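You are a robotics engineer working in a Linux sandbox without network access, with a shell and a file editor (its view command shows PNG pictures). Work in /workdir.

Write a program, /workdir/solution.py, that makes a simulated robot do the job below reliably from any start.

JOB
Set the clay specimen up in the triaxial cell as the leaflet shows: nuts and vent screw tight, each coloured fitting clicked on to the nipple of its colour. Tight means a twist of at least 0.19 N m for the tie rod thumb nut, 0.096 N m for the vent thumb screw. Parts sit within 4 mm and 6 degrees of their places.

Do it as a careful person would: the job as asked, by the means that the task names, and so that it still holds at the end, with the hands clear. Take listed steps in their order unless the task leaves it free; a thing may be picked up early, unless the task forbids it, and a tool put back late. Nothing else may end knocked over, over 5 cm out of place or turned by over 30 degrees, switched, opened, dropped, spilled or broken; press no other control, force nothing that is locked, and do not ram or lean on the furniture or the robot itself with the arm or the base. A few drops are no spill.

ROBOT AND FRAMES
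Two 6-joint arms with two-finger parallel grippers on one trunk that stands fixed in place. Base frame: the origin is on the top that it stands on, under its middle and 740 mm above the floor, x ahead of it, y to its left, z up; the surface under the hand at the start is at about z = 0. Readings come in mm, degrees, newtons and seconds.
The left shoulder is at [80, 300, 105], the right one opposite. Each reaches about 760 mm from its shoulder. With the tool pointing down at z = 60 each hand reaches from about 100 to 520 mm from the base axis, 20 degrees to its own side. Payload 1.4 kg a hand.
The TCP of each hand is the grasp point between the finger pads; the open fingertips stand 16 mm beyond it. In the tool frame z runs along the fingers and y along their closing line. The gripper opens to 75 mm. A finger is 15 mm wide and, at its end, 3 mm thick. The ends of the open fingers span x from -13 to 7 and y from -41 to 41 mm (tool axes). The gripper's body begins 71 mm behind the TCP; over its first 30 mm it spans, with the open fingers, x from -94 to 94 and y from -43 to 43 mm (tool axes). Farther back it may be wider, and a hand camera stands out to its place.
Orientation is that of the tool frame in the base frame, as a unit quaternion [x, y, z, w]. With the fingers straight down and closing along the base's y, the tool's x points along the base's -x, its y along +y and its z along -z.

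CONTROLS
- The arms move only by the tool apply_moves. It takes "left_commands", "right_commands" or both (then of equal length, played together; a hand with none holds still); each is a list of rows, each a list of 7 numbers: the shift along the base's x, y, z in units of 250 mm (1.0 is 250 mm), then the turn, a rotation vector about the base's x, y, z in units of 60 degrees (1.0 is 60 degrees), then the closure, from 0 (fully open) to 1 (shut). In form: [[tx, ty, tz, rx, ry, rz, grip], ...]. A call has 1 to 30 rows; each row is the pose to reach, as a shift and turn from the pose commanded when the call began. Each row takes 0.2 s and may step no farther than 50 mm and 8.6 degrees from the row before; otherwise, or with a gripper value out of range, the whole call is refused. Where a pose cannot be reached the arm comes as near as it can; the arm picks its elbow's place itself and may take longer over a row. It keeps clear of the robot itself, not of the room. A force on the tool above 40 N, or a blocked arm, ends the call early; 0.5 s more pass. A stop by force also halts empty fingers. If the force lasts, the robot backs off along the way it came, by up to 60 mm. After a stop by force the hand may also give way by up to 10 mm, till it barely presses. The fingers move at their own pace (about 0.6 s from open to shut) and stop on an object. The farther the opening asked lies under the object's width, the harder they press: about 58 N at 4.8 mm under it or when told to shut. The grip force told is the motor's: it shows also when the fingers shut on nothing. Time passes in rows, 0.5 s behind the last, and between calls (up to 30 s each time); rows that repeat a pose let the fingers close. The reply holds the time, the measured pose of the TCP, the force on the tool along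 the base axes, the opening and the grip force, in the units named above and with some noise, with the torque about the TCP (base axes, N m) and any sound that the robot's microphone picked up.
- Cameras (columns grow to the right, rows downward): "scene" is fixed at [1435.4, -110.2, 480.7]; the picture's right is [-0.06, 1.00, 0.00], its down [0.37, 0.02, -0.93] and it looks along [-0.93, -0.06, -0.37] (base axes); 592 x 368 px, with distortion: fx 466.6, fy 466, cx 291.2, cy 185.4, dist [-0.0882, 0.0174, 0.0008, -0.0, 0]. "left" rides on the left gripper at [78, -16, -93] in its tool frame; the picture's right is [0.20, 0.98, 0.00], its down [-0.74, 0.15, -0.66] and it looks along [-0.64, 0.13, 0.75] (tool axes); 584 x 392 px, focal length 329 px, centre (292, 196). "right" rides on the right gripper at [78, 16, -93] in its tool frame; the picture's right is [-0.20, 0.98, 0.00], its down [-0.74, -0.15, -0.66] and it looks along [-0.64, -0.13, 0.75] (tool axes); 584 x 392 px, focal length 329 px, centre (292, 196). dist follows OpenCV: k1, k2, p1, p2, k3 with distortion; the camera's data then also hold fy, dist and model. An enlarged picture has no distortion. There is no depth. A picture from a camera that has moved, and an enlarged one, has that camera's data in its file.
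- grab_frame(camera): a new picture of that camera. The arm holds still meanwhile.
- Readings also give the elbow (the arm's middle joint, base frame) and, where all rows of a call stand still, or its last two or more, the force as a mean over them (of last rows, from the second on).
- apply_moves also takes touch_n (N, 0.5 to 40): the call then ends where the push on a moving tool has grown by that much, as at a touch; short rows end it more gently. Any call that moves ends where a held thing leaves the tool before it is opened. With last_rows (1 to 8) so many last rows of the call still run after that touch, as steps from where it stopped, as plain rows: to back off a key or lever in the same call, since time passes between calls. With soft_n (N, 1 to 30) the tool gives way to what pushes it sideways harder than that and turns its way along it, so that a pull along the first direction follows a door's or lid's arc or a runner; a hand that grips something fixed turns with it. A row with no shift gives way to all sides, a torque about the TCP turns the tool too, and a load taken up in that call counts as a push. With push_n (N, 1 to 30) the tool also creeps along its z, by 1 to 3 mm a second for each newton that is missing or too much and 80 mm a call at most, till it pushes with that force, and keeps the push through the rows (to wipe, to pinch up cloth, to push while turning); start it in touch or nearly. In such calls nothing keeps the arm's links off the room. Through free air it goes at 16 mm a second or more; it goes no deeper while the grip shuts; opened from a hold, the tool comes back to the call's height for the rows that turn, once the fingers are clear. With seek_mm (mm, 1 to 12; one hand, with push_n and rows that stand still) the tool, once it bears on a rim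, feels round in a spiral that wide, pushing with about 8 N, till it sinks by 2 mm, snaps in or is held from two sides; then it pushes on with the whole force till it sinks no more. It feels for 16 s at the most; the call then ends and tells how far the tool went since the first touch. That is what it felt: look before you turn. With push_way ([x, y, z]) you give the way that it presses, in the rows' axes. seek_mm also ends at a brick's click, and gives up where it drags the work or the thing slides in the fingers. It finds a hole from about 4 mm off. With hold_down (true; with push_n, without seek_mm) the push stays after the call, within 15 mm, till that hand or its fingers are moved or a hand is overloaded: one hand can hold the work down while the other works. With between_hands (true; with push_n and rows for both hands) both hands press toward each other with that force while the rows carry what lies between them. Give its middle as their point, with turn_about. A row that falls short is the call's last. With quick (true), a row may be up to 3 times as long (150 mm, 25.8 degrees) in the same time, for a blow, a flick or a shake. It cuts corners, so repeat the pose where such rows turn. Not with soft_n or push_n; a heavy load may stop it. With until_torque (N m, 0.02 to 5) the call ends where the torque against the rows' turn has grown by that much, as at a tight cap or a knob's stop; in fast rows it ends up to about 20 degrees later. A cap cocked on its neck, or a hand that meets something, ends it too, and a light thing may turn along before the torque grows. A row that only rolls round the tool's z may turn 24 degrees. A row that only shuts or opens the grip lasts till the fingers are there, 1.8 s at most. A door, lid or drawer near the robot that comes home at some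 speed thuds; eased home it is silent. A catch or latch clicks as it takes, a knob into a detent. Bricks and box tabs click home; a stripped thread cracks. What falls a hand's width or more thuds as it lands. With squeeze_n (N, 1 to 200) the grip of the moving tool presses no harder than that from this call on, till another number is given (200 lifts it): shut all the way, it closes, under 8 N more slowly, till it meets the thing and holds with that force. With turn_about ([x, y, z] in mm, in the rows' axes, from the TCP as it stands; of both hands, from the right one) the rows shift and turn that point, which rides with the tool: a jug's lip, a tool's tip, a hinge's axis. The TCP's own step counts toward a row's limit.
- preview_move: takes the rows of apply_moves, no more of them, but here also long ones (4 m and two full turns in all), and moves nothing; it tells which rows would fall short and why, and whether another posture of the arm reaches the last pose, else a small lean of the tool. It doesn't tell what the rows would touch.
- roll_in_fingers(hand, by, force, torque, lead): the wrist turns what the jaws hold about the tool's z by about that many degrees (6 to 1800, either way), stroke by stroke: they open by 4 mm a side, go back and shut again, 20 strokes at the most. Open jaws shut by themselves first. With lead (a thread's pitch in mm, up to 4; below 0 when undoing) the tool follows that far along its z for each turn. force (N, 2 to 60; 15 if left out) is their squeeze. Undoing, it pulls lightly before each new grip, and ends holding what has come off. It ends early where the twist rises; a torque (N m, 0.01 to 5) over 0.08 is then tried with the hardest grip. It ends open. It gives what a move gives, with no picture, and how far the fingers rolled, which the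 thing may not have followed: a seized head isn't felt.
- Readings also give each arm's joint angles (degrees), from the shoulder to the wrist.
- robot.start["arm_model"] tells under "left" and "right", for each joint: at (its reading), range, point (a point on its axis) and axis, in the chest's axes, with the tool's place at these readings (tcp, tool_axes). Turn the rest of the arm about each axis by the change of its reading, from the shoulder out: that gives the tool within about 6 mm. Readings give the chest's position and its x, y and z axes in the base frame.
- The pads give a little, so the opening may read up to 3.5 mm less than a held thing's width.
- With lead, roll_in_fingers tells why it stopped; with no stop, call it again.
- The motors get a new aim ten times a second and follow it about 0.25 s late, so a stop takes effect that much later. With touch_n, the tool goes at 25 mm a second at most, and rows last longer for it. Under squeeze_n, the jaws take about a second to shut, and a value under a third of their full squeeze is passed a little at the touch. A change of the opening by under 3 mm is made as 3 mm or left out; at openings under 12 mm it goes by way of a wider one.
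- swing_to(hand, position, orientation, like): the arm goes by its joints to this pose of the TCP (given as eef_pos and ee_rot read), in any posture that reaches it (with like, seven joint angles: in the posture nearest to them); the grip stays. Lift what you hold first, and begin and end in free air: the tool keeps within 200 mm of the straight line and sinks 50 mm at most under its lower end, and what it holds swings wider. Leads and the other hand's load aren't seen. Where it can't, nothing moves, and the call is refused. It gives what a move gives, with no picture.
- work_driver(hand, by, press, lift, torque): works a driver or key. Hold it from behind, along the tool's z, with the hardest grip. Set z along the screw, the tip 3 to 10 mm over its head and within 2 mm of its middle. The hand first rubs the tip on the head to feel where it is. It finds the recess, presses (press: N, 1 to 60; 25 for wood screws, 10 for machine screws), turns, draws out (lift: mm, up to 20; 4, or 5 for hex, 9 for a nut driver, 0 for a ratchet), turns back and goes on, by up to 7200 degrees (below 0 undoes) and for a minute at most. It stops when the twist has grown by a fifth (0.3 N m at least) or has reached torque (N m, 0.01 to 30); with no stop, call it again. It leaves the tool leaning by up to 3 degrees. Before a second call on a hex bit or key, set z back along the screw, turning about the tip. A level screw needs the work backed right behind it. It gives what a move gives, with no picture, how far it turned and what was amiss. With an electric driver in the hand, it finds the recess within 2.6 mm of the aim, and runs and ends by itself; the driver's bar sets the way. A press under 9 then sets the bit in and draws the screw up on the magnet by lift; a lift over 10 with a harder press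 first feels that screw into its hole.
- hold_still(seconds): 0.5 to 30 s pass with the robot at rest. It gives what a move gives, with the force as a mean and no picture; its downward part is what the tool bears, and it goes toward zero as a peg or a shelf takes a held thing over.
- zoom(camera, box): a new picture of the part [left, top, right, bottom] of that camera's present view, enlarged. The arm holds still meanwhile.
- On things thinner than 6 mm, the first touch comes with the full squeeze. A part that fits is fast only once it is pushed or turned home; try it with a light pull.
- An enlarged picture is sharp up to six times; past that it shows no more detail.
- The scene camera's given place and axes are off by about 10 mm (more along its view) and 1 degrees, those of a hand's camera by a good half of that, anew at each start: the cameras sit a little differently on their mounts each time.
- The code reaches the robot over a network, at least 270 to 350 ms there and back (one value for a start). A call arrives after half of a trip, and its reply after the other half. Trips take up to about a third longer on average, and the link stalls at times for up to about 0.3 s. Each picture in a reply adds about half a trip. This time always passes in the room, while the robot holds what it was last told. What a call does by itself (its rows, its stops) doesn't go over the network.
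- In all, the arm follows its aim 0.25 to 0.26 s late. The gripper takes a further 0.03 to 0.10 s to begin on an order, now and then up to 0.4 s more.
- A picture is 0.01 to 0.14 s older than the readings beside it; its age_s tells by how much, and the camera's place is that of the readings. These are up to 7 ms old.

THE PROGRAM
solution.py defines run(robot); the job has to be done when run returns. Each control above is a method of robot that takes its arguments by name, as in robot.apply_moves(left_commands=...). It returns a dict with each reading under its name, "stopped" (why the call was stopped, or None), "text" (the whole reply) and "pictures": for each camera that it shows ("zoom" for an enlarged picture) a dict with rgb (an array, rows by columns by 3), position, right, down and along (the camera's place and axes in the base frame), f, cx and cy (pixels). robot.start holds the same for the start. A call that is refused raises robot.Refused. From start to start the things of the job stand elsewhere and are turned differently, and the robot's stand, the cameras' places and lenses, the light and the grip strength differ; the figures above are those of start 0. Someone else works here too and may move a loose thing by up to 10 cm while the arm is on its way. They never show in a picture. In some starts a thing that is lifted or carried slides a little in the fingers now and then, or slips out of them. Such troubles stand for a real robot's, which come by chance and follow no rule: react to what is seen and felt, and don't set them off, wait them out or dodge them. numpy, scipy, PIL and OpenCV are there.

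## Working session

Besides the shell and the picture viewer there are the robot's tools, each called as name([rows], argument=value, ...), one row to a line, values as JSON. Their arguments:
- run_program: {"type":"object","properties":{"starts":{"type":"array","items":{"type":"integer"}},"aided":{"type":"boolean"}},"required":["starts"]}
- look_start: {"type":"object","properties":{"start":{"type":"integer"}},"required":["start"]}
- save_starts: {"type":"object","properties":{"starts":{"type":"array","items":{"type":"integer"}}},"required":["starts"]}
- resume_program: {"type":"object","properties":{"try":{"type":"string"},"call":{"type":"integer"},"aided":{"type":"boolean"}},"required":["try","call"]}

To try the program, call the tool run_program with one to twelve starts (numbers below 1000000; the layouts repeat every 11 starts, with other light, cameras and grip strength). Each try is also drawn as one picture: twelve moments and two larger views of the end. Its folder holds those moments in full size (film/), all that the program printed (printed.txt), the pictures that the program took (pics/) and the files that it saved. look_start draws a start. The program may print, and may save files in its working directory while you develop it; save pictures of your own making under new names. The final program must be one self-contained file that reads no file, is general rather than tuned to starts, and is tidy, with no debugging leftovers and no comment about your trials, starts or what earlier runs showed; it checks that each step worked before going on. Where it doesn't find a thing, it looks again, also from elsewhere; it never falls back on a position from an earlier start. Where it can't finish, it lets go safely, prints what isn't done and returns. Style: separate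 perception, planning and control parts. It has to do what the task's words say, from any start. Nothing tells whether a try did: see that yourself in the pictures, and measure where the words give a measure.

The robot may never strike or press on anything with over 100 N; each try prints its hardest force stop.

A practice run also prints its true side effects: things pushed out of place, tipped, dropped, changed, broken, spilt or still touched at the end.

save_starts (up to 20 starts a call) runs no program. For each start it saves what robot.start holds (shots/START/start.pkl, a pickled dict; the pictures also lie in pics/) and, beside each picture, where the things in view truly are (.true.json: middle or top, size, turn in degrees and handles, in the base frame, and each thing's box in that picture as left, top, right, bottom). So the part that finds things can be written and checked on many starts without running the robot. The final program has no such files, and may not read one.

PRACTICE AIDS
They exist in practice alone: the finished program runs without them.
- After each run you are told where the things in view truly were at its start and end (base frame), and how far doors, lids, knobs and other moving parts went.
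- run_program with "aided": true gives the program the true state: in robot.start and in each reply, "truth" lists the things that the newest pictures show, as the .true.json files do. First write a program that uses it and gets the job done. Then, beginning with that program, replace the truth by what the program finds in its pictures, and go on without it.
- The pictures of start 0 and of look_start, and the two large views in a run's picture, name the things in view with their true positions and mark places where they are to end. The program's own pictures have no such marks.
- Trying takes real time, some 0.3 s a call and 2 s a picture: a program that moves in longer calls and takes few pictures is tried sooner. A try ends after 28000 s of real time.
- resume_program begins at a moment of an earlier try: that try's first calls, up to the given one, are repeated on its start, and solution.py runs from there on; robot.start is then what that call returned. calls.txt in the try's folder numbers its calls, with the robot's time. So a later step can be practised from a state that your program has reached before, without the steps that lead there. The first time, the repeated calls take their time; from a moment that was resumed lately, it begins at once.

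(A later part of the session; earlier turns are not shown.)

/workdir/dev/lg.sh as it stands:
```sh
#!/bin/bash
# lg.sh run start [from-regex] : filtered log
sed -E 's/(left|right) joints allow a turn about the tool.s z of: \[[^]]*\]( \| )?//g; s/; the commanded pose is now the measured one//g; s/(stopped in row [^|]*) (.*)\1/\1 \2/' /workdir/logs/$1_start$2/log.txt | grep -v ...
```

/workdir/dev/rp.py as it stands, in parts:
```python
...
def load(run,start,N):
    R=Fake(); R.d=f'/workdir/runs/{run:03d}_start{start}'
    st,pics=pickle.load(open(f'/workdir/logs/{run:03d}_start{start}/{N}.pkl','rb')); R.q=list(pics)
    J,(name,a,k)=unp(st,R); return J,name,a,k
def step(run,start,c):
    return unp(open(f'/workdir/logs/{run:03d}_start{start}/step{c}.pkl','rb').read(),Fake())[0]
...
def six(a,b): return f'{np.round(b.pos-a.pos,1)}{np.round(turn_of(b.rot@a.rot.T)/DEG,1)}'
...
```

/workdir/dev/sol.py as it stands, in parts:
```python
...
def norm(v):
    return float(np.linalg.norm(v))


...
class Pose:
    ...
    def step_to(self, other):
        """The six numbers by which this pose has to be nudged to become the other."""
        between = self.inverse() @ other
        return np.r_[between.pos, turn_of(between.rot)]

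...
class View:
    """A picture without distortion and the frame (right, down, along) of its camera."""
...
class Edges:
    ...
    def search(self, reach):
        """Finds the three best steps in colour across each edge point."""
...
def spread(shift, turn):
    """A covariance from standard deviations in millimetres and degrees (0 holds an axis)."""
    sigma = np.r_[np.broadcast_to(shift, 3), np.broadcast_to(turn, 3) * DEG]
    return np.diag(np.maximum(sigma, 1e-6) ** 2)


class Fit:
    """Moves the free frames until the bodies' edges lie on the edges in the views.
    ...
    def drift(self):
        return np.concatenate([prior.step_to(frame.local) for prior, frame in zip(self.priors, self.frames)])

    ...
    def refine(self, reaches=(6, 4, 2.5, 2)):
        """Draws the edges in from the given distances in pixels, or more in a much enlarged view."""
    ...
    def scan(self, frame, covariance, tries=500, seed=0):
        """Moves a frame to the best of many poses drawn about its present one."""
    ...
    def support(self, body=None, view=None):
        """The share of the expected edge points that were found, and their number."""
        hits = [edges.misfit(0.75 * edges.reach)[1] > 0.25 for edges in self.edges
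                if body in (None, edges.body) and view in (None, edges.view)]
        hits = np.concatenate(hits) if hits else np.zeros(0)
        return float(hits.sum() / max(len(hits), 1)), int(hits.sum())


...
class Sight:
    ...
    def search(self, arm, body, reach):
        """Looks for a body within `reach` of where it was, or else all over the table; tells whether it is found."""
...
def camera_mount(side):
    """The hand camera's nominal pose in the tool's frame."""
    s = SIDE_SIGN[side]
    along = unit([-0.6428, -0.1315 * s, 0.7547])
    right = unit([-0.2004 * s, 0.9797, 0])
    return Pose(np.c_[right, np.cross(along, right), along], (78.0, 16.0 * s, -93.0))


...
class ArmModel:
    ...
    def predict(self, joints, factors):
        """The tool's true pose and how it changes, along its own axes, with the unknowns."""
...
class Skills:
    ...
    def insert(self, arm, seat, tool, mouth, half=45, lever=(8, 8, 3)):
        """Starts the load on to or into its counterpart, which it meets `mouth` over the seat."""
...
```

```bash
cd /workdir && cat src/d_fit.py
```

```text
# =====================================================================================
# Perception: fitting the models' edges to pictures
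# =====================================================================================
PIXEL_OFFSET, PIXEL_NOISE, PIXEL_BIAS = 0.5, 0.4, 0.2
EDGE_ERROR = 0.12  # millimetres by which a model's edge may be off
TONES = np.array([(1, 0, 1 / 3), (-1, -1, 1 / 3), (0, 1, 1 / 3)])  # from logarithms of red, green and blue to COLOURS
FOUND = 0.48       # the merit from which a search is believed


class View:
    """A picture without distortion and the frame (right, down, along) of its camera."""

    def __init__(self, picture, frame, screens=(), table=None):
        self.rgb = np.asarray(picture['rgb'])
        self.focal = float(picture['f'])
        self.centre = np.array([picture['cx'], picture['cy']], float) - PIXEL_OFFSET
        self.size = np.array(self.rgb.shape[1::-1])
        self.frame = frame
        self.smooth = cv2.GaussianBlur(self.rgb.astype(np.float32), (0, 0), 0.7)
        self.screens, self.table = list(screens), table
        self.maps = {}

    def project(self, points):
        seen = self.frame.pose.inverse()(points)
        return seen[..., :2] / np.maximum(seen[..., 2:], 1e-3) * self.focal + self.centre

    def scale(self, point):
        """Pixels to the millimetre at a point."""
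        return self.focal / max(self.frame.pose.inverse()(point)[2], 20)

    def on_level(self, pixel, height):
        """The point at a given height that a pixel shows."""
        pose = self.frame.pose
        ray = pose.rot @ np.r_[(np.asarray(pixel) - self.centre) / self.focal, 1]
        return pose.pos + ray * (height - pose.pos[2]) / ray[2]

    def sample(self, pixels):
        pixels = pixels.astype(np.float32)
        return cv2.remap(self.smooth, pixels[..., 0], pixels[..., 1], cv2.INTER_LINEAR,
                         borderMode=cv2.BORDER_REPLICATE)

    def shows(self, points, border=0):
        pixels = self.project(points)
        ahead = (points - self.frame.pose.pos) @ self.frame.pose.axis > 20
        return ahead & ((pixels >= border) & (pixels <= self.size - 1 - border)).all(axis=-1)

    def sees(self, points, screens, own=None):
        """Which points neither these bodies nor the robot hide."""
        eye, seen = self.frame.pose.pos, np.ones(len(points), bool)
        ways = (points - eye) / np.linalg.norm(points - eye, axis=1, keepdims=True)
        for screen in {*screens, *self.screens}:
            back = screen.pose.inverse()
            middle = screen.pose(screen.shape.middle) - eye
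            near = seen & (middle @ middle - (ways @ middle) ** 2 < (screen.shape.extent + 3) ** 2)
            if near.any():
                grow = 2.0 if screen in self.screens and screen is not own else -0.25
                seen[near] = ~screen.shape.hides(back(eye), back(points[near]), grow)
        return seen

    def commonest(self, points):
        """The colour that most of these points have."""
        colours = self.sample(self.project(points[self.shows(points)])[None])[0]
        tones = np.log(colours + 8) @ TONES / (1, 1, 6)
        alike = np.linalg.norm(tones - tones[:, None], axis=2) < 0.045
        return np.median(colours[alike[alike.sum(axis=1).argmax()]], axis=0)

    def likeness(self, colour, points):
        """How well (0 to 1) the picture has a named colour at each point."""
        wanted = np.array(COLOURS[colour], float)
        hue, strength = unit(wanted[:2] + 1e-6), norm(wanted[:2])
        axes = np.array([(*hue, 0), (hue[1], -hue[0], 0), (0, 0, 1)]).T / (
            (0.05, 0.04, 0.2) + strength * np.array((0.3, 0.14, 0.3)))
        column, row, inside = self.cells(self.size, self.project(points))
        miss = (np.log((self.smooth[row, column] + 8) / (self.table + 8)) @ TONES - wanted) @ axes
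        return np.exp(-(miss ** 2).sum(axis=-1) / 2) * inside

    @cached_property
    def slants(self):
        """For eight directions, how clearly an edge runs that way at each pixel."""
        image = cv2.GaussianBlur(self.smooth, (0, 0), 0.7)
        across, down = (cv2.Sobel(image, cv2.CV_32F, *order) / 8 for order in ((1, 0), (0, 1)))
        xx, yy, xy = (across ** 2).sum(axis=2), (down ** 2).sum(axis=2), (across * down).sum(axis=2)
        steep = np.sqrt(xx + yy) + 1e-3
        clear = np.clip((steep - 1) / (steep + 4), 0, 1)
        return [(clear * ((xx * np.sin(a) ** 2 + yy * np.cos(a) ** 2 - xy * np.sin(2 * a)) / steep ** 2) ** 4)
                .astype(np.float16) for a in np.arange(8, dtype=np.float32) * np.pi / 8]

    def edge_map(self, blur):
        """The slants, blurred, as far as they stand out from their surroundings."""
        blur = 1.5 ** max(0, round(np.log(max(blur, 1e-3)) / np.log(1.5)))
        if blur not in self.maps:
            shrink, layers = min(1, 2.25 / blur), []
            width = 2 * int((4 * blur + 3) * shrink) + 1
            for slant in self.slants:
                small = cv2.resize(slant.astype(np.float32), None, fx=shrink, fy=shrink, interpolation=cv2.INTER_AREA)
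                near = cv2.GaussianBlur(small, (0, 0), blur * shrink)
                layers.append(((near - cv2.blur(near, (width, width))) * max(1, blur / 2)).astype(np.float16))
            self.maps[blur] = np.stack(layers)
        return self.maps[blur]

    def on_edges(self, pixels, ahead, blur):
        """How clearly an edge runs from each pixel towards the one just ahead of it."""
        along = ahead - pixels
        slant = np.rint(np.arctan2(along[..., 1], along[..., 0]) * 8 / np.pi).astype(int) % 8
        layers = self.edge_map(blur)
        column, row, inside = self.cells(layers.shape[:0:-1], pixels)
        return layers[slant, row, column].astype(np.float32) * inside

    def cells(self, size, pixels):
        """The pixels' columns and rows in a map of the picture of this size, and which lie within it."""
        column, row = np.moveaxis(np.floor((np.clip(pixels, -9, 9999) + 0.5) * size / self.size).astype(np.int32), -1, 0)
        inside = (column >= 0) & (row >= 0) & (column < size[0]) & (row < size[1])
        return column * inside, row * inside, inside


def stitch(tiles):
    """One picture from enlarged ones of a camera that stands still."""
    focal = float(np.mean([tile['f'] for tile in tiles]))
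    ends = [(np.array([(0, 0), tile['rgb'].shape[1::-1]]) - (tile['cx'], tile['cy'])) / tile['f'] for tile in tiles]
    low, high = focal * np.min(ends, axis=(0, 1)), focal * np.max(ends, axis=(0, 1))
    size, total = tuple((high - low).astype(int).tolist()), 1e-6
    for tile in tiles:
        scale = focal / tile['f']
        shift = -low - PIXEL_OFFSET - scale * (np.array([tile['cx'], tile['cy']]) - PIXEL_OFFSET)
        inward = np.outer(*(np.minimum(np.arange(n), np.arange(n)[::-1]) for n in tile['rgb'].shape[:2]))
        layers = np.dstack([tile['rgb'] * inward[..., None], inward]).astype(np.float32)
        total = total + cv2.warpAffine(layers, np.c_[scale * np.eye(2), shift], size)
    return dict(rgb=(total[..., :3] / total[..., 3:]).clip(0, 255).astype(np.uint8), f=focal, cx=-low[0], cy=-low[1])


def camera_pose(picture):
    axes = np.array([picture['right'], picture['down'], picture['along']], float).T
    return Pose(Rotation.from_matrix(axes).as_matrix(), picture['position'])


class Edges:
    """The points on a body's edges that a view should show, and the edges found near them."""

    def __init__(self, view, body, screens, spacing=4.0):
        self.view, self.body = view, body
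        eye, pose = view.frame.pose.pos, body.pose
        local, tangents, numbers = body.shape.edge_points(pose.inverse()(eye), view.focal, spacing)
        points = pose(local)
        pixels = view.project(points)
        along = (view.project(pose(local + 0.1 * tangents)) - pixels)
        length = np.linalg.norm(along, axis=1)
        keep = view.shows(points, 3) & (length > 1e-6)
        keep[keep] = view.sees(points[keep], [body, *screens], body)
        self.local, self.tangents = local[keep], tangents[keep]
        self.pixels, self.numbers = pixels[keep], numbers[keep]
        self.scale = view.scale(points[keep].mean(axis=0)) if keep.any() else 1.0
        self.along = along[keep] / length[keep, None]
        self.normals = self.along[:, ::-1] * (1, -1)
        self.reach = self.offsets = self.strength = None

    def __len__(self):
        return len(self.local)

    def search(self, reach):
        """Finds the three best steps in colour across each edge point."""
        self.reach = reach
        steps = np.arange(-reach - 1.5, reach + 1.6, 0.5)
        across = self.pixels[:, None] + steps[None, :, None] * self.normals[:, None]
        profile = sum(self.view.sample(across + k * self.along[:, None]) for k in (-1.3, 0, 1.3)) / 3
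        slope = np.linalg.norm(profile[:, 2:] - profile[:, :-2], axis=2)
        left, middle, right = slope[:, :-2], slope[:, 1:-1], slope[:, 2:]
        peaks = np.where((middle >= left) & (middle > right), middle, 0)
        place = steps[2:-2] + 0.25 * (left - right) / np.minimum(left - 2 * middle + right, -1e-6)
        best = np.argsort(-peaks, axis=1)[:, :3]
        self.strength = np.take_along_axis(peaks, best, 1)
        self.offsets = np.where(self.strength > 0, np.take_along_axis(place, best, 1), 99)

    def misfit(self, width):
        """Each point's distance from its likeliest edge, and the trust in that edge."""
        moved = ((self.view.project(self.body.pose(self.local)) - self.pixels) * self.normals).sum(axis=1)
        gaps = self.offsets - moved[:, None]
        clear = np.clip((self.strength - 2.0) / 6.0, 0, 1)
        rank = np.sqrt(self.strength / np.maximum(self.strength.max(axis=1, keepdims=True), 1e-6))
        trust = clear * rank / (1 + (gaps / width) ** 2) ** 2
        pick = trust.argmax(axis=1)[:, None]
        return np.take_along_axis(gaps, pick, 1)[:, 0], np.take_along_axis(trust, pick, 1)[:, 0]

    def sense(self, frame):
        """1 if the body rides on the frame, -1 if the camera does, 0 if both or neither do."""
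        return (frame in self.body.chain()) - (frame in self.view.frame.chain())

    def slopes(self, frame):
        """How the points move across their edges, in pixels, as a frame is nudged."""
        if not self.sense(frame):
            return 0.0
        return self.sense(frame) * pixel_slopes(self.view, self.body.pose(self.local), self.normals, frame.pose)

    def moved(self, frame, steps, local):
        """The pixels at which points of the body show after each of the frame's nudges."""
        points = (frame.pose.inverse() @ self.body.pose)(local)
        turns = Rotation.from_rotvec(steps[:, 3:]).as_matrix()
        if self.sense(frame) > 0:
            points = points @ turns.transpose(0, 2, 1) + steps[:, None, :3]
        else:
            points = (points - steps[:, None, :3]) @ turns
        return self.view.project(frame.pose(points))

    def rate(self, frame, steps, blur):
        """For each nudge of the frame, how well the points then lie on edges, summed."""
        pixels = self.moved(frame, steps, self.local)
        return self.view.on_edges(pixels, self.moved(frame, steps, self.local + 0.1 * self.tangents), blur).sum(axis=1)


def pixel_slopes(view, points, normals, pose):
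    camera = view.frame.pose
    seen = camera.inverse()(points)
    inward = -(normals * seen[:, :2]).sum(axis=1) / seen[:, 2]
    pull = (np.c_[normals, inward] * (view.focal / seen[:, 2:])) @ camera.rot.T
    return np.c_[pull @ pose.rot, np.cross(points - pose.pos, pull) @ pose.rot]


def spread(shift, turn):
    """A covariance from standard deviations in millimetres and degrees (0 holds an axis)."""
    sigma = np.r_[np.broadcast_to(shift, 3), np.broadcast_to(turn, 3) * DEG]
    return np.diag(np.maximum(sigma, 1e-6) ** 2)


class Fit:
    """Moves the free frames until the bodies' edges lie on the edges in the views.

    `sights` pairs each view with the bodies to look for in it. `free` gives for each frame
    that may move the covariance of its present pose. `screens` are things that may hide edges.
    """

    def __init__(self, sights, free, screens=()):
        self.sights, self.frames, self.screens = sights, list(free), list(screens)
        self.priors = [frame.local for frame in self.frames]
        self.stiffness = np.zeros((6 * len(free),) * 2)
        for i, covariance in enumerate(free.values()):
            self.stiffness[6 * i:6 * i + 6, 6 * i:6 * i + 6] = np.linalg.inv(covariance)
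        self.information = self.stiffness
        self.edges = []

    def gather(self, spacing=4.0):
        found = [Edges(view, body, [*bodies, *self.screens], spacing)
                 for view, bodies in self.sights for body in bodies]
        self.edges = [edges for edges in found if len(edges)]

    def slopes(self, edges):
        rows = np.zeros((len(edges), 6 * len(self.frames)))
        for i, frame in enumerate(self.frames):
            rows[:, 6 * i:6 * i + 6] = edges.slopes(frame)
        return rows

    def drift(self):
        return np.concatenate([prior.step_to(frame.local) for prior, frame in zip(self.priors, self.frames)])

    def apply(self, step):
        for i, frame in enumerate(self.frames):
            frame.local = frame.local.nudged(step[6 * i:6 * i + 6])

    def improve(self, share):
        information, pull = self.stiffness.copy(), -self.stiffness @ self.drift()
        for edges in self.edges:
            gaps, trust = edges.misfit(share * edges.reach)
            rows = self.slopes(edges)
            # Points on one edge share the model's error, so a long edge counts for less per point.
            crowd = np.bincount(edges.numbers, trust)[edges.numbers]
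            shared = EDGE_ERROR * edges.scale
            weight = trust / (PIXEL_NOISE ** 2 + (shared ** 2 + PIXEL_BIAS ** 2) * crowd / 4)
            information += rows.T @ (rows * weight[:, None])
            pull += rows.T @ (weight * gaps)
        self.information = information
        self.apply(np.linalg.solve(information, pull))

    def refine(self, reaches=(6, 4, 2.5, 2)):
        """Draws the edges in from the given distances in pixels, or more in a much enlarged view."""
        for reach in reaches:
            self.gather()
            for edges in self.edges:
                edges.search(reach * max(1, edges.scale / 4))
            for share in (0.9, 0.65, 0.5):
                self.improve(share)
        return self

    def scan(self, frame, covariance, tries=500, seed=0):
        """Moves a frame to the best of many poses drawn about its present one."""
        chance, root = np.random.default_rng(seed), np.linalg.cholesky(covariance)
        self.gather(spacing=9)
        movers = [edges for edges in self.edges if edges.sense(frame)]
        wander = [np.sqrt(((edges.slopes(frame) @ root) ** 2).sum(axis=1).mean()) for edges in movers]
        best, size = np.zeros((1, 6)), 1.0
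        while movers and size * max(wander) > 1.0:
            draws = np.vstack([best, np.resize(best, (tries, 6)) + size * chance.normal(size=(tries, 6))])
            rates = sum(edges.rate(frame, draws @ root.T, size * far / 5) for edges, far in zip(movers, wander))
            best, size = draws[np.argsort(-rates)[:int(4 + 16 * size)]], size / 2
        frame.local = frame.local.nudged(root @ best[0])
        return self

    def covariance(self, frame):
        i = 6 * self.frames.index(frame)
        return np.linalg.inv(self.information)[i:i + 6, i:i + 6]

    def support(self, body=None, view=None):
        """The share of the expected edge points that were found, and their number."""
        hits = [edges.misfit(0.75 * edges.reach)[1] > 0.25 for edges in self.edges
                if body in (None, edges.body) and view in (None, edges.view)]
        hits = np.concatenate(hits) if hits else np.zeros(0)
        return float(hits.sum() / max(len(hits), 1)), int(hits.sum())


class Search:
    """Looks far and wide for a body that stands upright, with what rides on it.

    Colours say where it may be; the edges decide between the likeliest places.
    """

    def __init__(self, views, family, others):
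        self.views, self.family, self.others, self.body = views, family, others, family[0]
        self.turns, self.patches, self.chance = bool(self.body.shape.blocks), {}, np.random.default_rng(0)
        for member in family:
            for colour, points in member.shape.patches:
                self.patches.setdefault(colour, []).extend((self.body.pose.inverse() @ member.pose)(points))

    @staticmethod
    def spots(points, places, yaws):
        cos, sin, (x, y, z) = np.cos(yaws)[:, None], np.sin(yaws)[:, None], np.transpose(points)
        return np.stack([cos * x - sin * y, sin * x + cos * y, 0 * cos + z], axis=-1) + places[:, None, :3]

    def colours(self, view, places):
        """How well (0 to 1) all the colours fit at each place (x, y, z, yaw)."""
        rates = np.ones(len(places))
        for colour, points in self.patches.items():
            points = self.spots(points, places, places[:, 3])
            likeness = view.likeness(colour, points)
            likely = likeness > 0.15
            behind = 1.5 * points[likely] - 0.5 * view.frame.pose.pos
            alike = [other for other in self.others if colour in dict(other.shape.patches)]
            likeness[likely] *= view.sees(points[likely], self.others) * (0.4 + 0.6 * view.sees(behind, alike))
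            rates *= (0.03 + likeness.mean(axis=1)) ** (1 / len(self.patches))
        return rates

    def outline(self, view, places, slack):
        """How well a round body's edges fit at each place, give or take `slack` millimetres."""
        ways, shape = view.frame.pose.pos - places[:, :3], self.body.shape
        eye = np.array([np.median(np.hypot(ways[:, 0], ways[:, 1])), 0, np.median(ways[:, 2])])
        points, tangents, _ = shape.edge_points(eye, norm(eye), shape.extent / 5)
        shown = ~shape.hides(eye, points, -0.25)
        pixels, ahead = (view.project(self.spots(local[shown], places, np.arctan2(ways[:, 1], ways[:, 0])))
                         for local in (points, points + 0.1 * tangents))
        return view.on_edges(pixels, ahead, slack * view.focal / norm(eye) / 2).mean(axis=1)

    def rate(self, places, slack=0.0):
        """How well the body fits at each place, in the view where it fits best."""
        rates = np.array([np.concatenate([self.colours(view, places[first:first + 5000])
                                          for first in range(0, len(places), 5000)]) for view in self.views])
        for view, rate in zip(self.views * (slack > 0 and not self.body.shape.turns), rates):
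            likely = rate >= 0.4 * rate.max()
            rate[~likely] = 0
            rate[likely] *= 0.05 + self.outline(view, places[likely], slack).clip(0)
        return rates.max(axis=0)

    def grounded(self, places):
        """The places with the height of the table, or of the board or plate that lies there."""
        places[:, 2] = 0
        for other in self.others:
            if other.name in BOARD_TOP:
                over = other.pose.inverse()(places[:, :3])[:, :2]
                low, high = other.shape.corners[0][[0, 2], :2]
                places[((over > low) & (over < high)).all(axis=1), 2] = BOARD_TOP[other.name]
        return places

    def candidates(self, low, high, count):
        size, lever = 15.0 if self.body.shape.turns else 5.0, 0.7 * self.body.shape.extent
        tries = int(np.clip(np.prod(np.subtract(high, low)) / size ** 2 * (12 if self.turns else 1.5), 3000, 50000))
        places = self.chance.uniform((*low, 0, 0), (*high, 0, 2 * np.pi * self.turns), (tries, 4))
        for share, kept in ((1, 20), (1, 12), (0.6, 6), (0.3, 3), (0.15, 1)):
            rates = self.rate(self.grounded(places), size * share + 1)
            places, best = places[np.argsort(-rates)[:3000]], []
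            while len(places) and len(best) < kept * count:
                best.append(places[0])
                away = np.c_[places[:, :2] - places[0, :2], wrap(places[:, 3] - places[0, 3]) * lever]
                places = places[np.linalg.norm(away, axis=1) > 8 + 1.5 * size]
            noise = self.chance.normal(size=(60 * len(best), 4)) * (size, size, 0, size / lever * self.turns)
            places = np.vstack([best, np.resize(best, noise.shape) + share * noise])
        return np.array(best)

    def merit(self, fit):
        pose = self.body.pose
        if any(other.shape.gap((other.pose.inverse() @ pose)(self.body.shape.skin), 0) < -7 for other in self.others
               if self.body.shape.opaque or other.shape.blocks):
            return 0.0
        return fit.support()[0] * np.sqrt(self.rate(np.array([[*pose.pos, pose.yaw]]))[0])

    def verify(self, place, rise):
        reach = max(10, self.body.shape.extent / 12)
        self.body.place(upright(place[:3], place[3]))
        fit = Fit([(view, self.family) for view in self.views],
                  {self.body: spread((50, 50, rise), (0, 0, 5 * self.turns))}, self.others)
        fit.scan(self.body, spread((reach, reach, 0), (0, 0, 3 * self.turns)), 800)
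        merit = self.merit(fit.refine((8, 6, 4, 3, 2) if rise > 2 else (5, 3, 2)))
        return merit, self.body.local

    def run(self, low, high, rise=0.0):
        """Puts the body in the best place between two corners and gives its merit (0 to 1).

        `rise` is how far from the table the cameras' errors may make it seem.
        """
        found = [(0.0, self.body.local)]
        for count in (6, 12, 16):
            places = self.candidates(low, high, count)
            rates = self.rate(places, 3)
            found += [self.verify(place, rise) for place in places[rates >= 0.5 * rates.max()]]
            merit, self.body.local = max(found, key=lambda pair: pair[0])
            if merit > FOUND:
                break
        if self.body.name == 'head':
            self.find_holes()
        return merit

    def find_holes(self):
        """Turns the head till its holes lie where its face is not blue."""
        poses = [upright(self.body.pose.pos, yaw * DEG) for yaw in range(360)]
        holes = np.vstack([pose(np.c_[[*RODS, VENT_HOLE], np.full(4, HEAD_THICK + 0.1)]) for pose in poses])
        blue = sum(np.where(view.shows(holes) & view.sees(holes, [self.body, *self.others]),
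                            view.likeness('blue', holes), 0.3) for view in self.views).reshape(-1, 4).sum(axis=1)
        self.body.place(poses[np.argmin(sum(np.roll(blue, k) for k in range(-3, 4)))])
```

```bash
cd /workdir && cat > /tmp/a.py <<'E'
import sys,glob,re; sys.path.insert(0,'/workdir/dev')
from rp import *
np.set_printoptions(precision=1,suppress=True,linewidth=250)
for run,s in [(63,k) for k in range(330,341)]+[(62,10),(62,120),(62,230)]:
    fs=sorted(int(re.findall(r'step(\d+)',f)[0]) for f in glob.glob(f'/workdir/logs/{run:03d}_start{s}/step*.pkl'))
    try: J=step(run,s,fs[1])
    except Exception as e: print(s,e); continue
    for a in(J.right,J.left):
        m=a.model
        res=[m.predict(j,f)[0].step_to(seen)/m.UNITS for j,f,seen,w in m.samples]
        print(s,a.side[0],six(camera_mount(a.side),a.camera.local),'zeros',m.zeros,'shift',m.shift,'tool',m.values[:6],'res',np.array([norm(r[:3]) for r in res]))
E
timeout 300 python3 /tmp/a.py
```

```text
330 r [ 5.7  0.8 -0.6][-0.7  0.   0.4] zeros [-0.5  0.2 -0.1 -0.3 -0.6 -2. ] shift [-2.3  1.2 -0.2] tool [-0.5 -0.4 -0.3  0.1 -0.1  0.1] res [3.7 0.4 0.6 0.7 0.3 0.6 0.4]
330 l [-6.1  3.4  3.6][ 0.4  0.1 -0.2] zeros [ 0.2  0.3 -0.3 -1.  -0.4  0.6] shift [-2.3  1.2  0.9] tool [ 0.1  0.1 -0.3  0.1 -0.1 -0.1] res [1.1 0.5 1.  0.6 1.  0.8 0.7]
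331 r [4.5 4.  1.7][0.2 0.2 0.2] zeros [-0.1  0.1 -0.1 -0.1  0.5 -1.6] shift [-4.   3.9 -1.4] tool [-0.4 -0.2  0.1  0.2 -0.1  0. ] res [5.1 1.  1.3 0.4 0.2 0.5 0.7]
331 l [-0.5  7.2  4.6][-0.4 -0.   0.3] zeros [0.5 0.8 0.  3.9 0.5 1.5] shift [14.5  5.6 -1. ] tool [-0.1 -0.1 -0.2 -0.  -0.3 -0. ] res [3.8 0.9 0.5 1.  1.3 0.4 1.5]
332 r [ 4.8  1.5 -7.5][-0.4  0.5  0.2] zeros [-0.2  0.3 -0.1  3.  -0.3  0.1] shift [10.  -0.1 -2.5] tool [-0.9 -0.6  0.2  0.1 -0.2  0.2] res [4.3 0.6 0.8 0.5 0.7 0.1 0.4]
332 l [ 0.6 -6.9  0.3][ 0.6 -0.3 -0.4] zeros [ 0.3 -0.  -0.2  0.7  1.  -0.3] shift [ 2.1 -0.9 -0.9] tool [-0.3  0.  -0.2  0.1 -0.1 -0. ] res [2.3 0.6 0.6 0.4 0.2 0.3 1.2]
333 r [-2.2 -3.1  4.5][0.5 0.1 0.1] zeros [-0.8 -0.5  0.3  2.4 -0.9  1.5] shift [10.6  3.1 -2.4] tool [-0.5 -0.1  0.2  0.  -0.1  0.1] res [2.6 1.  0.4 0.4 0.5 0.2 0.7]
333 l [-1.6 -4.1  2.2][ 0.1  0.4 -0.6] zeros [-0.7  0.7  0.2  2.5 -2.9 -1.9] shift [12.1  5.6 -2. ] tool [-0.  -0.2 -0.3  0.3 -0.5  0.1] res [3.3 0.7 0.3 0.3 0.4 0.3 0.8]
334 r [-2.9  1.7  6.9][-0.3  0.3  0.1] zeros [0.4 0.3 0.3 1.9 1.2 2.1] shift [ 7.2  1.7 -0.8] tool [-0.2 -0.  -0.1  0.1  0.   0.1] res [4.1 1.1 0.8 0.9 0.4 0.3 0.2]
334 l [-5.2  2.6  5.3][ 0.2  0.1 -0.5] zeros [ 0.3  0.1 -0.8  1.8  1.7  4.3] shift [ 1.   2.5 -1.6] tool [ 0.1 -0.  -0.3  0.1 -0.3 -0.1] res [5.9 1.  0.6 0.5 0.6 0.3 0.7]
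335 r [-7.6 -2.4  7.2][-0.3  0.2  0.5] zeros [ 0.4  0.3 -0.2 -0.8  1.7  1.8] shift [-4.8  0.9 -0.4] tool [-0.4 -0.1  0.1  0.1 -0.   0.1] res [3.1 0.4 1.2 0.5 0.5 0.5 0.1]
335 l [-8.4  4.3  3.8][-0.3  0.3 -0.6] zeros [ 0.2  0.  -0.6  3.1  0.6 -2.7] shift [ 9.8 -2.  -2.4] tool [-0.1 -0.1  0.1  0.2 -0.3  0.1] res [2.4 0.4 0.6 0.8 0.5 0.3 0.6]
336 r [ 2.   2.  -1.8][0.4 0.3 0.1] zeros [-0.4  0.4 -0.1  2.5 -0.4  2.1] shift [ 8.9  0.6 -2.2] tool [-0.4 -0.2  0.1  0.1 -0.1  0.1] res [4.  0.3 1.1 0.2 0.5 0.5 0.4]
336 l [-4.8 -2.2  4.8][-0.2  0.1 -0.6] zeros [ 0.6  1.  -0.1  1.5  2.4  3.1] shift [ 5.   0.5 -0.2] tool [ 0.  -0.  -0.4  0.4 -0.4 -0.1] res [2.6 0.8 0.5 0.8 0.3 0.3 0.7]
337 r [-5.8  2.8  2.4][ 0.3 -0.1  0.4] zeros [ 0.3  0.3 -0.6 -2.4  1.4  1. ] shift [-12.9   2.8  -1.8] tool [-0.6 -0.1  0.   0.1 -0.   0. ] res [3.4 0.8 1.  0.3 0.2 0.5 0.5]
337 l [ 6.2 -2.5 -6.1][ 0.2 -0.1 -0.2] zeros [-0.1  0.8  0.3  2.2 -0.9 -1. ] shift [10.5  3.  -0.7] tool [-0.2 -0.1  0.2 -0.  -0.3  0. ] res [3.5 1.1 0.4 0.6 0.9 0.1 0.3]
338 r [  2.8   1.7 -12. ][-0.  -0.3 -0.1] zeros [-0.2  0.1 -0.4  1.3 -0.1  0.4] shift [ 2.1  2.2 -3. ] tool [-0.4 -0.6 -0.2  0.1  0.1  0.2] res [4.7 0.4 1.  0.6 0.6 0.4 0.6]
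338 l [-4.1  4.5  5.5][-0.1  0.  -0.3] zeros [1.  0.7 0.2 1.6 3.3 2.2] shift [ 8.  -1.8 -0.7] tool [-0.2  0.2 -0.3  0.1 -0.2 -0.1] res [2.4 0.9 0.2 0.7 0.7 1.2 0.9]
339 r [ 9.2  0.9 -0.6][ 0.  -0.8  0.8] zeros [-0.3  0.3 -0.7 -0.9 -0.3  2.5] shift [-8.4  0.4 -2.5] tool [-0.8 -0.4  0.1  0.1 -0.1  0.2] res [3.7 1.8 0.9 0.4 0.5 0.7 0.5]
339 l [-4.5 -0.3  4.1][-0.6  0.4 -0.5] zeros [-0.4  0.2 -0.1 -0.8 -2.7 -2.5] shift [-2.2  4.5  1.9] tool [-0.3  0.1 -0.   0.4 -0.7  0. ] res [2.  1.1 0.4 1.6 1.6 0.7 0.5]
340 r [10.2 -5.6 10.7][-1.3 -3.7 -0.9] zeros [ 0.8 -0.6 -1.1 -4.7  2.3  1.3] shift [-9.9  8.1 -4.9] tool [-1.9  0.7  0.7  0.6  2.1 -0.2] res [20.3  6.3  2.1  0.8  1.6  6.7]
340 l [ 1.3 -4.6 -2.3][-0.7  0.4  0. ] zeros [-0.2  0.4 -0.5  1.1 -0.4 -3.1] shift [ 1.4  1.4 -1.8] tool [-0.2 -0.  -0.  -0.1 -0.3  0.1] res [5.5 1.7 0.5 0.8 1.3 0.2 0.6]
10 list index out of range
120 r [  4.3   1.6 -10.2][-0.   0.1 -0.1] zeros [ 0.6 -0.1  0.1 -6.1  2.6  0.4] shift [-18.4   3.8   0.8] tool [-0.4 -0.2  0.1  0.2 -0.1  0.1] res [5.8 1.4 1.4 0.1 0.5 0.8 0.8]
120 l [-3.  -4.6  2.5][-0.2  0.6 -0.8] zeros [-0.1  0.5  0.3  0.5 -0.4 -3.5] shift [ 9.5 -2.3  0.2] tool [-0.   0.1 -0.1  0.3 -0.6  0.1] res [4.2 0.9 0.3 0.9 0.7 0.3 0.7]
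230 r [  1.7  -0.6 -12.9][0.2 0.2 0.3] zeros [ 0.2  0.1 -0.5 -5.6  2.4  0.6] shift [-25.3   4.8  -0.4] tool [-0.4 -0.1 -0.1  0.3 -0.1  0.1] res [5.4 0.9 1.8 0.3 0.1 0.5 0.3]
230 l [-4.   5.4  5.2][-0.6  0.8 -0. ] zeros [ 0.5  0.5 -0.2  0.8 -0.4 -3.4] shift [ 5.   0.8 -0.5] tool [-0.1  0.1 -0.1  0.1 -0.6  0.1] res [1.6 1.4 0.4 0.8 1.1 0.4 0.7]
```

```bash
cd /workdir && ls runs/063_start340/pics | head -30 | tr '\n' ' '; cat > dev/m1.py <<'E'
import sys,glob,re,time,json; sys.path.insert(0,'/workdir/dev')
from rp import *
np.set_printoptions(precision=1,suppress=True,linewidth=250)
def shots(run,s,side):
    fs=sorted(glob.glob(f'/workdir/runs/{run:03d}_start{s}/pics/*_{side}.png'),key=lambda f:int(os.path.basename(f).split('_')[0]))[1:7]
    return [dict(json.load(open(f[:-3]+'json')),rgb=cv2.imread(f)[:,:,::-1].copy()) for f in fs]
if __name__=='__main__':
  for run,s in [(63,k) for k in (340,338,332,335)]+[(62,120),(62,230)]:
    fs=sorted(int(re.findall(r'step(\d+)',f)[0]) for f in glob.glob(f'/workdir/logs/{run:03d}_start{s}/step*.pkl'))
    J=step(run,s,fs[1])
    for a in(J.right,):
        views=[View(p,a.camera,a.fingers) for p in shots(run,s,a.side)]
        for seed in range(6):
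            t=time.process_time(); a.camera.local=camera_mount(a.side); doubt=spread(5,0.7)
            fit=Fit([(v,a.fingers) for v in views],{a.camera:doubt}).scan(a.camera,doubt*(1+seed//3),1000,seed).refine((8,5,3,2,2))
            d=fit.drift()
            print(s,a.side,seed,six(camera_mount(a.side),a.camera.local),'%.2f'%fit.support()[0],'%.0f'%(d@fit.stiffness@d),'%.1fs'%(time.process_time()-t))
E
timeout 500 python3 dev/m1.py
```

```text
000_left.json 000_left.png 000_right.json 000_right.png 000_scene.json 000_scene.png 001_zoom.json 001_zoom.png 002_zoom.json 002_zoom.png 003_zoom.json 003_zoom.png 004_zoom.json 004_zoom.png 005_zoom.json 005_zoom.png 006_zoom.json 006_zoom.png 007_zoom.json 007_zoom.png 008_zoom.json 008_zoom.png 009_zoom.json 009_zoom.png 010_zoom.json 010_zoom.png 012_zoom.json 012_zoom.png 013_zoom.json 013_zoom.png 340 right 0 [10.2 -5.6 10.7][-1.3 -3.7 -0.9] 0.56 43 1.3s
340 right 1 [ 2.  -2.  12.9][-0.3 -1.4 -0.7] 0.54 12 0.5s
340 right 2 [ 1.2  7.9 10.2][-0.9 -0.8  0.3] 0.52 10 0.5s
340 right 3 [-6.7  0.2 21.8][-0.5 -0.5 -0.6] 0.86 22 0.7s
340 right 4 [ 8.5 15.9  6.9][ 0.4 -2.5  1. ] 0.56 30 0.5s
340 right 5 [17.5 -8.3  3.6][-1.2 -4.3 -1.4] 0.56 60 0.5s
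338 right 0 [  2.8   1.7 -12. ][-0.  -0.3 -0.1] 0.94 6 1.2s
338 right 1 [  2.8   1.7 -12. ][-0.  -0.3 -0.1] 0.94 6 0.5s
338 right 2 [  2.8   1.7 -12. ][-0.  -0.3 -0.1] 0.94 6 0.4s
338 right 3 [  2.8   1.7 -12. ][-0.  -0.3 -0.1] 0.94 6 0.6s
338 right 4 [  2.8   1.7 -12. ][-0.  -0.3 -0.1] 0.94 6 0.4s
338 right 5 [  2.8   1.7 -12. ][-0.  -0.3 -0.1] 0.94 6 0.4s
332 right 0 [ 4.8  1.5 -7.5][-0.4  0.5  0.2] 0.88 4 1.1s
332 right 1 [ 4.8  1.4 -7.5][-0.4  0.4  0.2] 0.88 4 0.5s
332 right 2 [ 4.8  1.5 -7.5][-0.4  0.5  0.2] 0.88 4 0.5s
332 right 3 [ 4.8  1.5 -7.5][-0.4  0.4  0.2] 0.88 4 0.7s
332 right 4 [ 4.8  1.5 -7.5][-0.4  0.5  0.2] 0.88 4 0.4s
332 right 5 [ 4.8  1.5 -7.5][-0.4  0.5  0.2] 0.88 4 0.4s
335 right 0 [-7.6 -2.4  7.2][-0.3  0.2  0.5] 0.92 5 1.1s
335 right 1 [-7.6 -2.4  7.2][-0.3  0.2  0.5] 0.92 5 0.4s
335 right 2 [-7.6 -2.4  7.2][-0.3  0.2  0.5] 0.92 5 0.4s
335 right 3 [-7.6 -2.4  7.2][-0.3  0.2  0.5] 0.92 5 0.6s
335 right 4 [-7.6 -2.4  7.2][-0.3  0.2  0.5] 0.92 5 0.4s
335 right 5 [-7.6 -2.4  7.2][-0.3  0.2  0.5] 0.92 5 0.4s
120 right 0 [  4.3   1.6 -10.2][-0.   0.1 -0.1] 0.96 5 1.1s
120 right 1 [  4.2   1.6 -10.3][-0.1  0.1 -0.1] 0.96 5 0.4s
120 right 2 [  4.2   1.6 -10.3][-0.1  0.1 -0.1] 0.96 5 0.4s
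120 right 3 [  4.2   1.6 -10.3][-0.   0.1 -0.1] 0.96 5 0.6s
120 right 4 [  4.2   1.6 -10.3][-0.   0.1 -0.1] 0.96 5 0.4s
120 right 5 [  4.2   1.6 -10.3][-0.   0.2 -0.1] 0.96 5 0.4s
230 right 0 [  1.7  -0.6 -12.9][0.2 0.2 0.3] 0.92 7 1.1s
230 right 1 [  1.7  -0.6 -12.9][0.2 0.2 0.3] 0.92 7 0.5s
230 right 2 [  1.7  -0.6 -12.9][0.2 0.2 0.3] 0.92 7 0.5s
230 right 3 [  1.8  -0.6 -12.9][0.2 0.2 0.3] 0.92 7 0.7s
230 right 4 [  1.8  -0.6 -12.9][0.2 0.2 0.3] 0.92 7 0.4s
230 right 5 [  1.8  -0.6 -12.9][0.2 0.2 0.3] 0.92 7 0.5s
```

```bash
cd /workdir && cat > dev/slides.py <<'E'
import sys,glob,re,numpy as np
for f in sorted(glob.glob(f'/workdir/logs/{sys.argv[1]}_start*/log.txt')):
    name='';o=[];n=0;first=False
    for l in open(f):
        m=re.search(r'close_on (.*) az.* True',l)
        if m: name=m[1]; n+=1; first=True
        m=re.search(r'(in_hand|look)#(\d+).*grasp\[([^]]*)\]\[([^]]*)\]',l)
        if m:
            a,b=(np.array(m[k].split(),float) for k in(3,4))
            if np.linalg.norm(a)>4 or np.linalg.norm(b)>5.5: o.append(f'{name}#{m[2]}{"F" if first else m[1][0]}:{np.linalg.norm(a):.0f}mm/{np.linalg.norm(b):.0f}d')
            first=False
        m=re.search(r'search#(\d+) c\d+ (\w+).*s (.*)',l)
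        if m and '340' not in f: o.append(f'SEARCH#{m[1]} {m[2]} {m[3][:40]}')
        if 'slipped' in l: o.append('SLIP '+name)
    print(f.split('/')[-2],n,' '.join(o))
E
python3 dev/slides.py 063; python3 dev/slides.py 062; grep -h FEEL logs/063*/log.txt | cut -c1-60; for s in 330 332 334 335 336 337 338 339; do W=330 dev/lg.sh 063 $s start_vent tighten_vent | grep -E "insert|FEEL" | sed -E 's/.*(( [-0-9.]+,[-0-9.]+,[-0-9.]+){7})$/\1/' ; W=330 dev/lg.sh 063 $s tighten_vent set_ram | grep -E "^  z " | head -2 | tr '\n' ' '; echo; done
```

```text
063_start330 21 SEARCH#82 True nut[38.1 16.2 -0. ]-145E[ 3.4 -0.9  0. ]
063_start331 10 
063_start332 22 washer#71F:1mm/6d ram#134F:5mm/4d
063_start333 2 blue#7F:16mm/16d blue#8i:2mm/8d
063_start334 22 SEARCH#93 True nut[43.2 54.8 -0. ]-162E[-1.7  0.4 -0. ] ram#140F:6mm/5d
063_start335 22 washer#72i:6mm/5d washer#76F:3mm/8d washer#78i:6mm/1d
063_start336 22 chamber#54l:4mm/2d chamber#55l:6mm/2d washer#70F:3mm/6d washer#72i:4mm/1d washer#73l:4mm/2d
063_start337 21 SEARCH#52 True chamber[ 1.1 -0.5  0.5]-30E[ 0.7 -0.2  0 washer#68i:1mm/8d
063_start338 22 washer#71F:5mm/9d washer#73i:4mm/2d washer#74l:2mm/8d washer#77F:1mm/7d washer#80l:3mm/8d vent screw#133l:2mm/6d
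063_start339 21 SEARCH#52 True chamber[-0.9  1.2  0.1]-54E[-0.9 -0.3  0
063_start340 3 
062_start110 9 chamber#4i:6mm/4d
062_start111 1 chamber#4i:19mm/8d chamber#7i:8mm/3d
062_start119 9 
062_start120 1 SEARCH#2 True head[ 35.7 -23.7   0. ]-131E[ 3.7 -2.  - chamber#4F:14mm/4d chamber#7i:7mm/3d
062_start22 3 red#6i:1mm/9d red#14i:6mm/17d
062_start221 11 SEARCH#2 True chamber[0.5 0.4 0. ]0E[-3.   2.1  0. ] chamber#4F:4mm/2d chamber#7l:4mm/2d washer#24i:1mm/6d washer#28F:2mm/6d washer#29i:2mm/6d ram#86i:6mm/3d SEARCH#89 False ram[ 0.  0. -0.]0E[-2.5  3.4 22. ] SEARCH#90 False ram[ 0.  0. -0.]0E[-2.5  3.4 22. ] SEARCH#91 False ram[ 0.  0. -0.]0E[-2.5  3.4 22. ] SEARCH#92 False ram[ 0.  0. -0.]0E[-2.5  3.4 22. ] SEARCH#93 False ram[ 0.  0. -0.]0E[-2.5  3.4 22. ]
062_start223 3 chamber#10i:7mm/3d chamber#16i:4mm/2d
062_start230 8 chamber#4i:9mm/4d chamber#5l:8mm/4d SEARCH#40 True nut[ 38.5 -42.6  -0. ]-120E[ 2.5 -2.   0
062_start26 3 red#3F:1mm/6d red#4i:2mm/7d
062_start29 3 
  FEEL True miss[-3.   0.2 -2.5] after 0.4,-1.9,2.1 -1.6,0.4
  FEEL True miss[ -1.   -1.5 -12.2] after 1.0,0.8,-5.4 0.1,0
  FEEL False miss[-0.9 -2.8 -0.1] after 0.7,0.5,-2.1 -0.1,0.
  FEEL True miss[-1.8 -1.1 -7.4] after -1.0,-0.0,-0.9 -0.6,0
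  FEEL False miss[-5.3  0.1 -1.7] after -0.4,1.3,-3.1 -0.1,0
  FEEL True miss[-3.2  0.6 -4.8] after -1.6,1.6,-5.5 -0.6,0.
  FEEL True miss[ 0.3  0.4 -5.9] after -0.8,0.2,-1.9 -0.9,0.
  FEEL False miss[-4.2 -1.  -1.1] after -0.6,0.3,-3.4 -0.8,0
  FEEL True miss[-1.2 -0.8 -7.9] after 0.0,-1.6,-3.3 -0.5,-0
  FEEL True miss[ -0.4  -0.9 -10.3] after -0.0,-0.1,-3.3 -0.
  FEEL False miss[-4.2 -0.1 -1.9] after -1.1,-0.3,-4.9 -0.1,
  FEEL True miss[-1.1  0.3 -8.8] after -0.3,-0.3,1.5 -0.8,0.
  FEEL True miss[-3.7  1.  -9.3] after 0.1,0.1,1.8 -0.5,0.6,
  FEEL False miss[-5.  -0.7 -0.6] after -1.0,-0.1,-4.9 0.2,0
  FEEL True miss[  0.4  -1.3 -10.2] after 0.2,-1.7,0.7 0.7,-
  FEEL False miss[-4.5  0.1 -1. ] after -1.0,-0.8,-2.0 -1.0,
  FEEL True miss[-1.  -0.8 -8.3] after -0.5,-0.4,0.7 -0.5,-0
  FEEL True miss[-0.7 -0.9 -7.6] after 0.4,-0.7,-2.4 -0.2,-0
  FEEL False miss[-4.8 -0.1 -1.3] after -0.6,-0.1,-3.9 -0.7,
 0.1,1.0,0.7 0.2,1.0,1.5 -0.7,0.6,-0.8 -0.3,0.7,0.1 0.2,0.2,-0.5 0.3,0.3,-0.3 0.4,0.2,0.6
  z 174.25 
 -0.0,-0.4,1.9 -0.0,-0.5,1.5 0.0,-0.5,0.8 -0.0,-0.4,0.6 -0.6,-0.2,-0.1 -0.6,0.3,0.1 -0.9,0.5,-0.1
  z 173.42   z 173.27 
 0.1,-0.3,0.1 0.4,-0.4,0.4 -0.9,-0.2,0.1 -0.9,-0.1,1.3 -0.9,-0.1,2.3 -0.7,0.0,2.4 -0.5,0.1,3.8
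 -1.8,-0.1,-5.0 -1.8,-0.3,-4.1 -1.8,-0.2,-3.0 -1.3,0.1,-1.9 -1.2,0.2,-1.2 -1.2,0.2,-0.3 -1.0,0.1,0.6
  z 174.43   z 174.03 
 -0.6,1.6,-0.2 -0.6,1.7,-0.5 -0.6,1.6,0.5 -0.1,1.3,1.5 0.1,1.3,2.5 0.2,1.3,3.8 1.0,1.3,5.3
 -1.8,-0.5,-5.1 -1.7,-0.5,-4.1 -1.5,-0.5,-3.4 -1.4,-0.5,-2.4 -1.3,-0.5,-1.2 -1.3,-0.5,-0.2 -1.1,-0.2,0.7
  z 174.51   z 174.35 
 -0.3,-0.2,-0.3 0.0,0.0,-0.3 -0.9,-0.1,-0.9 -0.8,-0.2,-0.0 -0.4,-0.1,0.8 -0.4,-0.1,2.4 0.1,-0.3,3.8
 -1.8,-0.7,-4.9 -1.8,-0.7,-4.0 -1.7,-0.6,-2.9 -1.2,-0.4,-2.0 -1.2,-0.5,-1.1 -1.2,-0.5,-0.2 -1.0,-0.5,0.7
  z 175.05   z 174.24 
 0.1,0.1,0.8 -0.2,0.1,0.3 -0.6,-0.1,-0.2 -0.8,0.4,-0.2 -0.8,0.4,1.0 -0.6,0.6,2.3 -0.4,0.8,3.7
  z 174.67 
 -0.6,0.0,-0.0 0.2,0.4,0.9 0.4,0.6,0.9 -0.2,0.2,0.3 -0.2,0.2,1.3 0.0,0.4,2.6 0.1,0.4,4.2
 -1.1,-0.3,-8.1 -0.7,-0.2,-8.6 -0.5,-0.6,-7.3 -0.6,-0.7,-6.1 -0.8,-0.7,-5.0 -2.3,-1.4,14.1 0.5,0.2,20.0
 -0.2,-0.6,0.3 0.3,-0.4,0.2 0.7,-0.2,0.7 0.3,-0.6,0.8 0.6,-0.4,0.9 0.4,-0.5,1.1 0.6,-0.4,2.3
  z 175.09   z 174.86 
 0.0,0.3,-0.6 0.3,0.1,0.1 -0.0,-0.1,0.0 -0.1,-0.2,1.0 -0.1,-0.2,2.0 0.1,-0.2,3.5 0.2,-0.0,5.0
 -1.7,-1.0,-5.9 -1.7,-1.0,-4.9 -1.2,-0.6,-4.0 -1.2,-0.7,-3.0 -1.2,-0.6,-1.8 -1.2,-0.6,-1.0 2.5,1.8,23.5
 -0.1,-0.1,-0.4 0.0,-0.1,-0.2 -0.2,-0.3,0.1 0.0,0.0,0.7 -0.1,0.2,1.1 -0.4,0.3,-0.1 -0.2,0.0,0.8
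  z 174.85 
```

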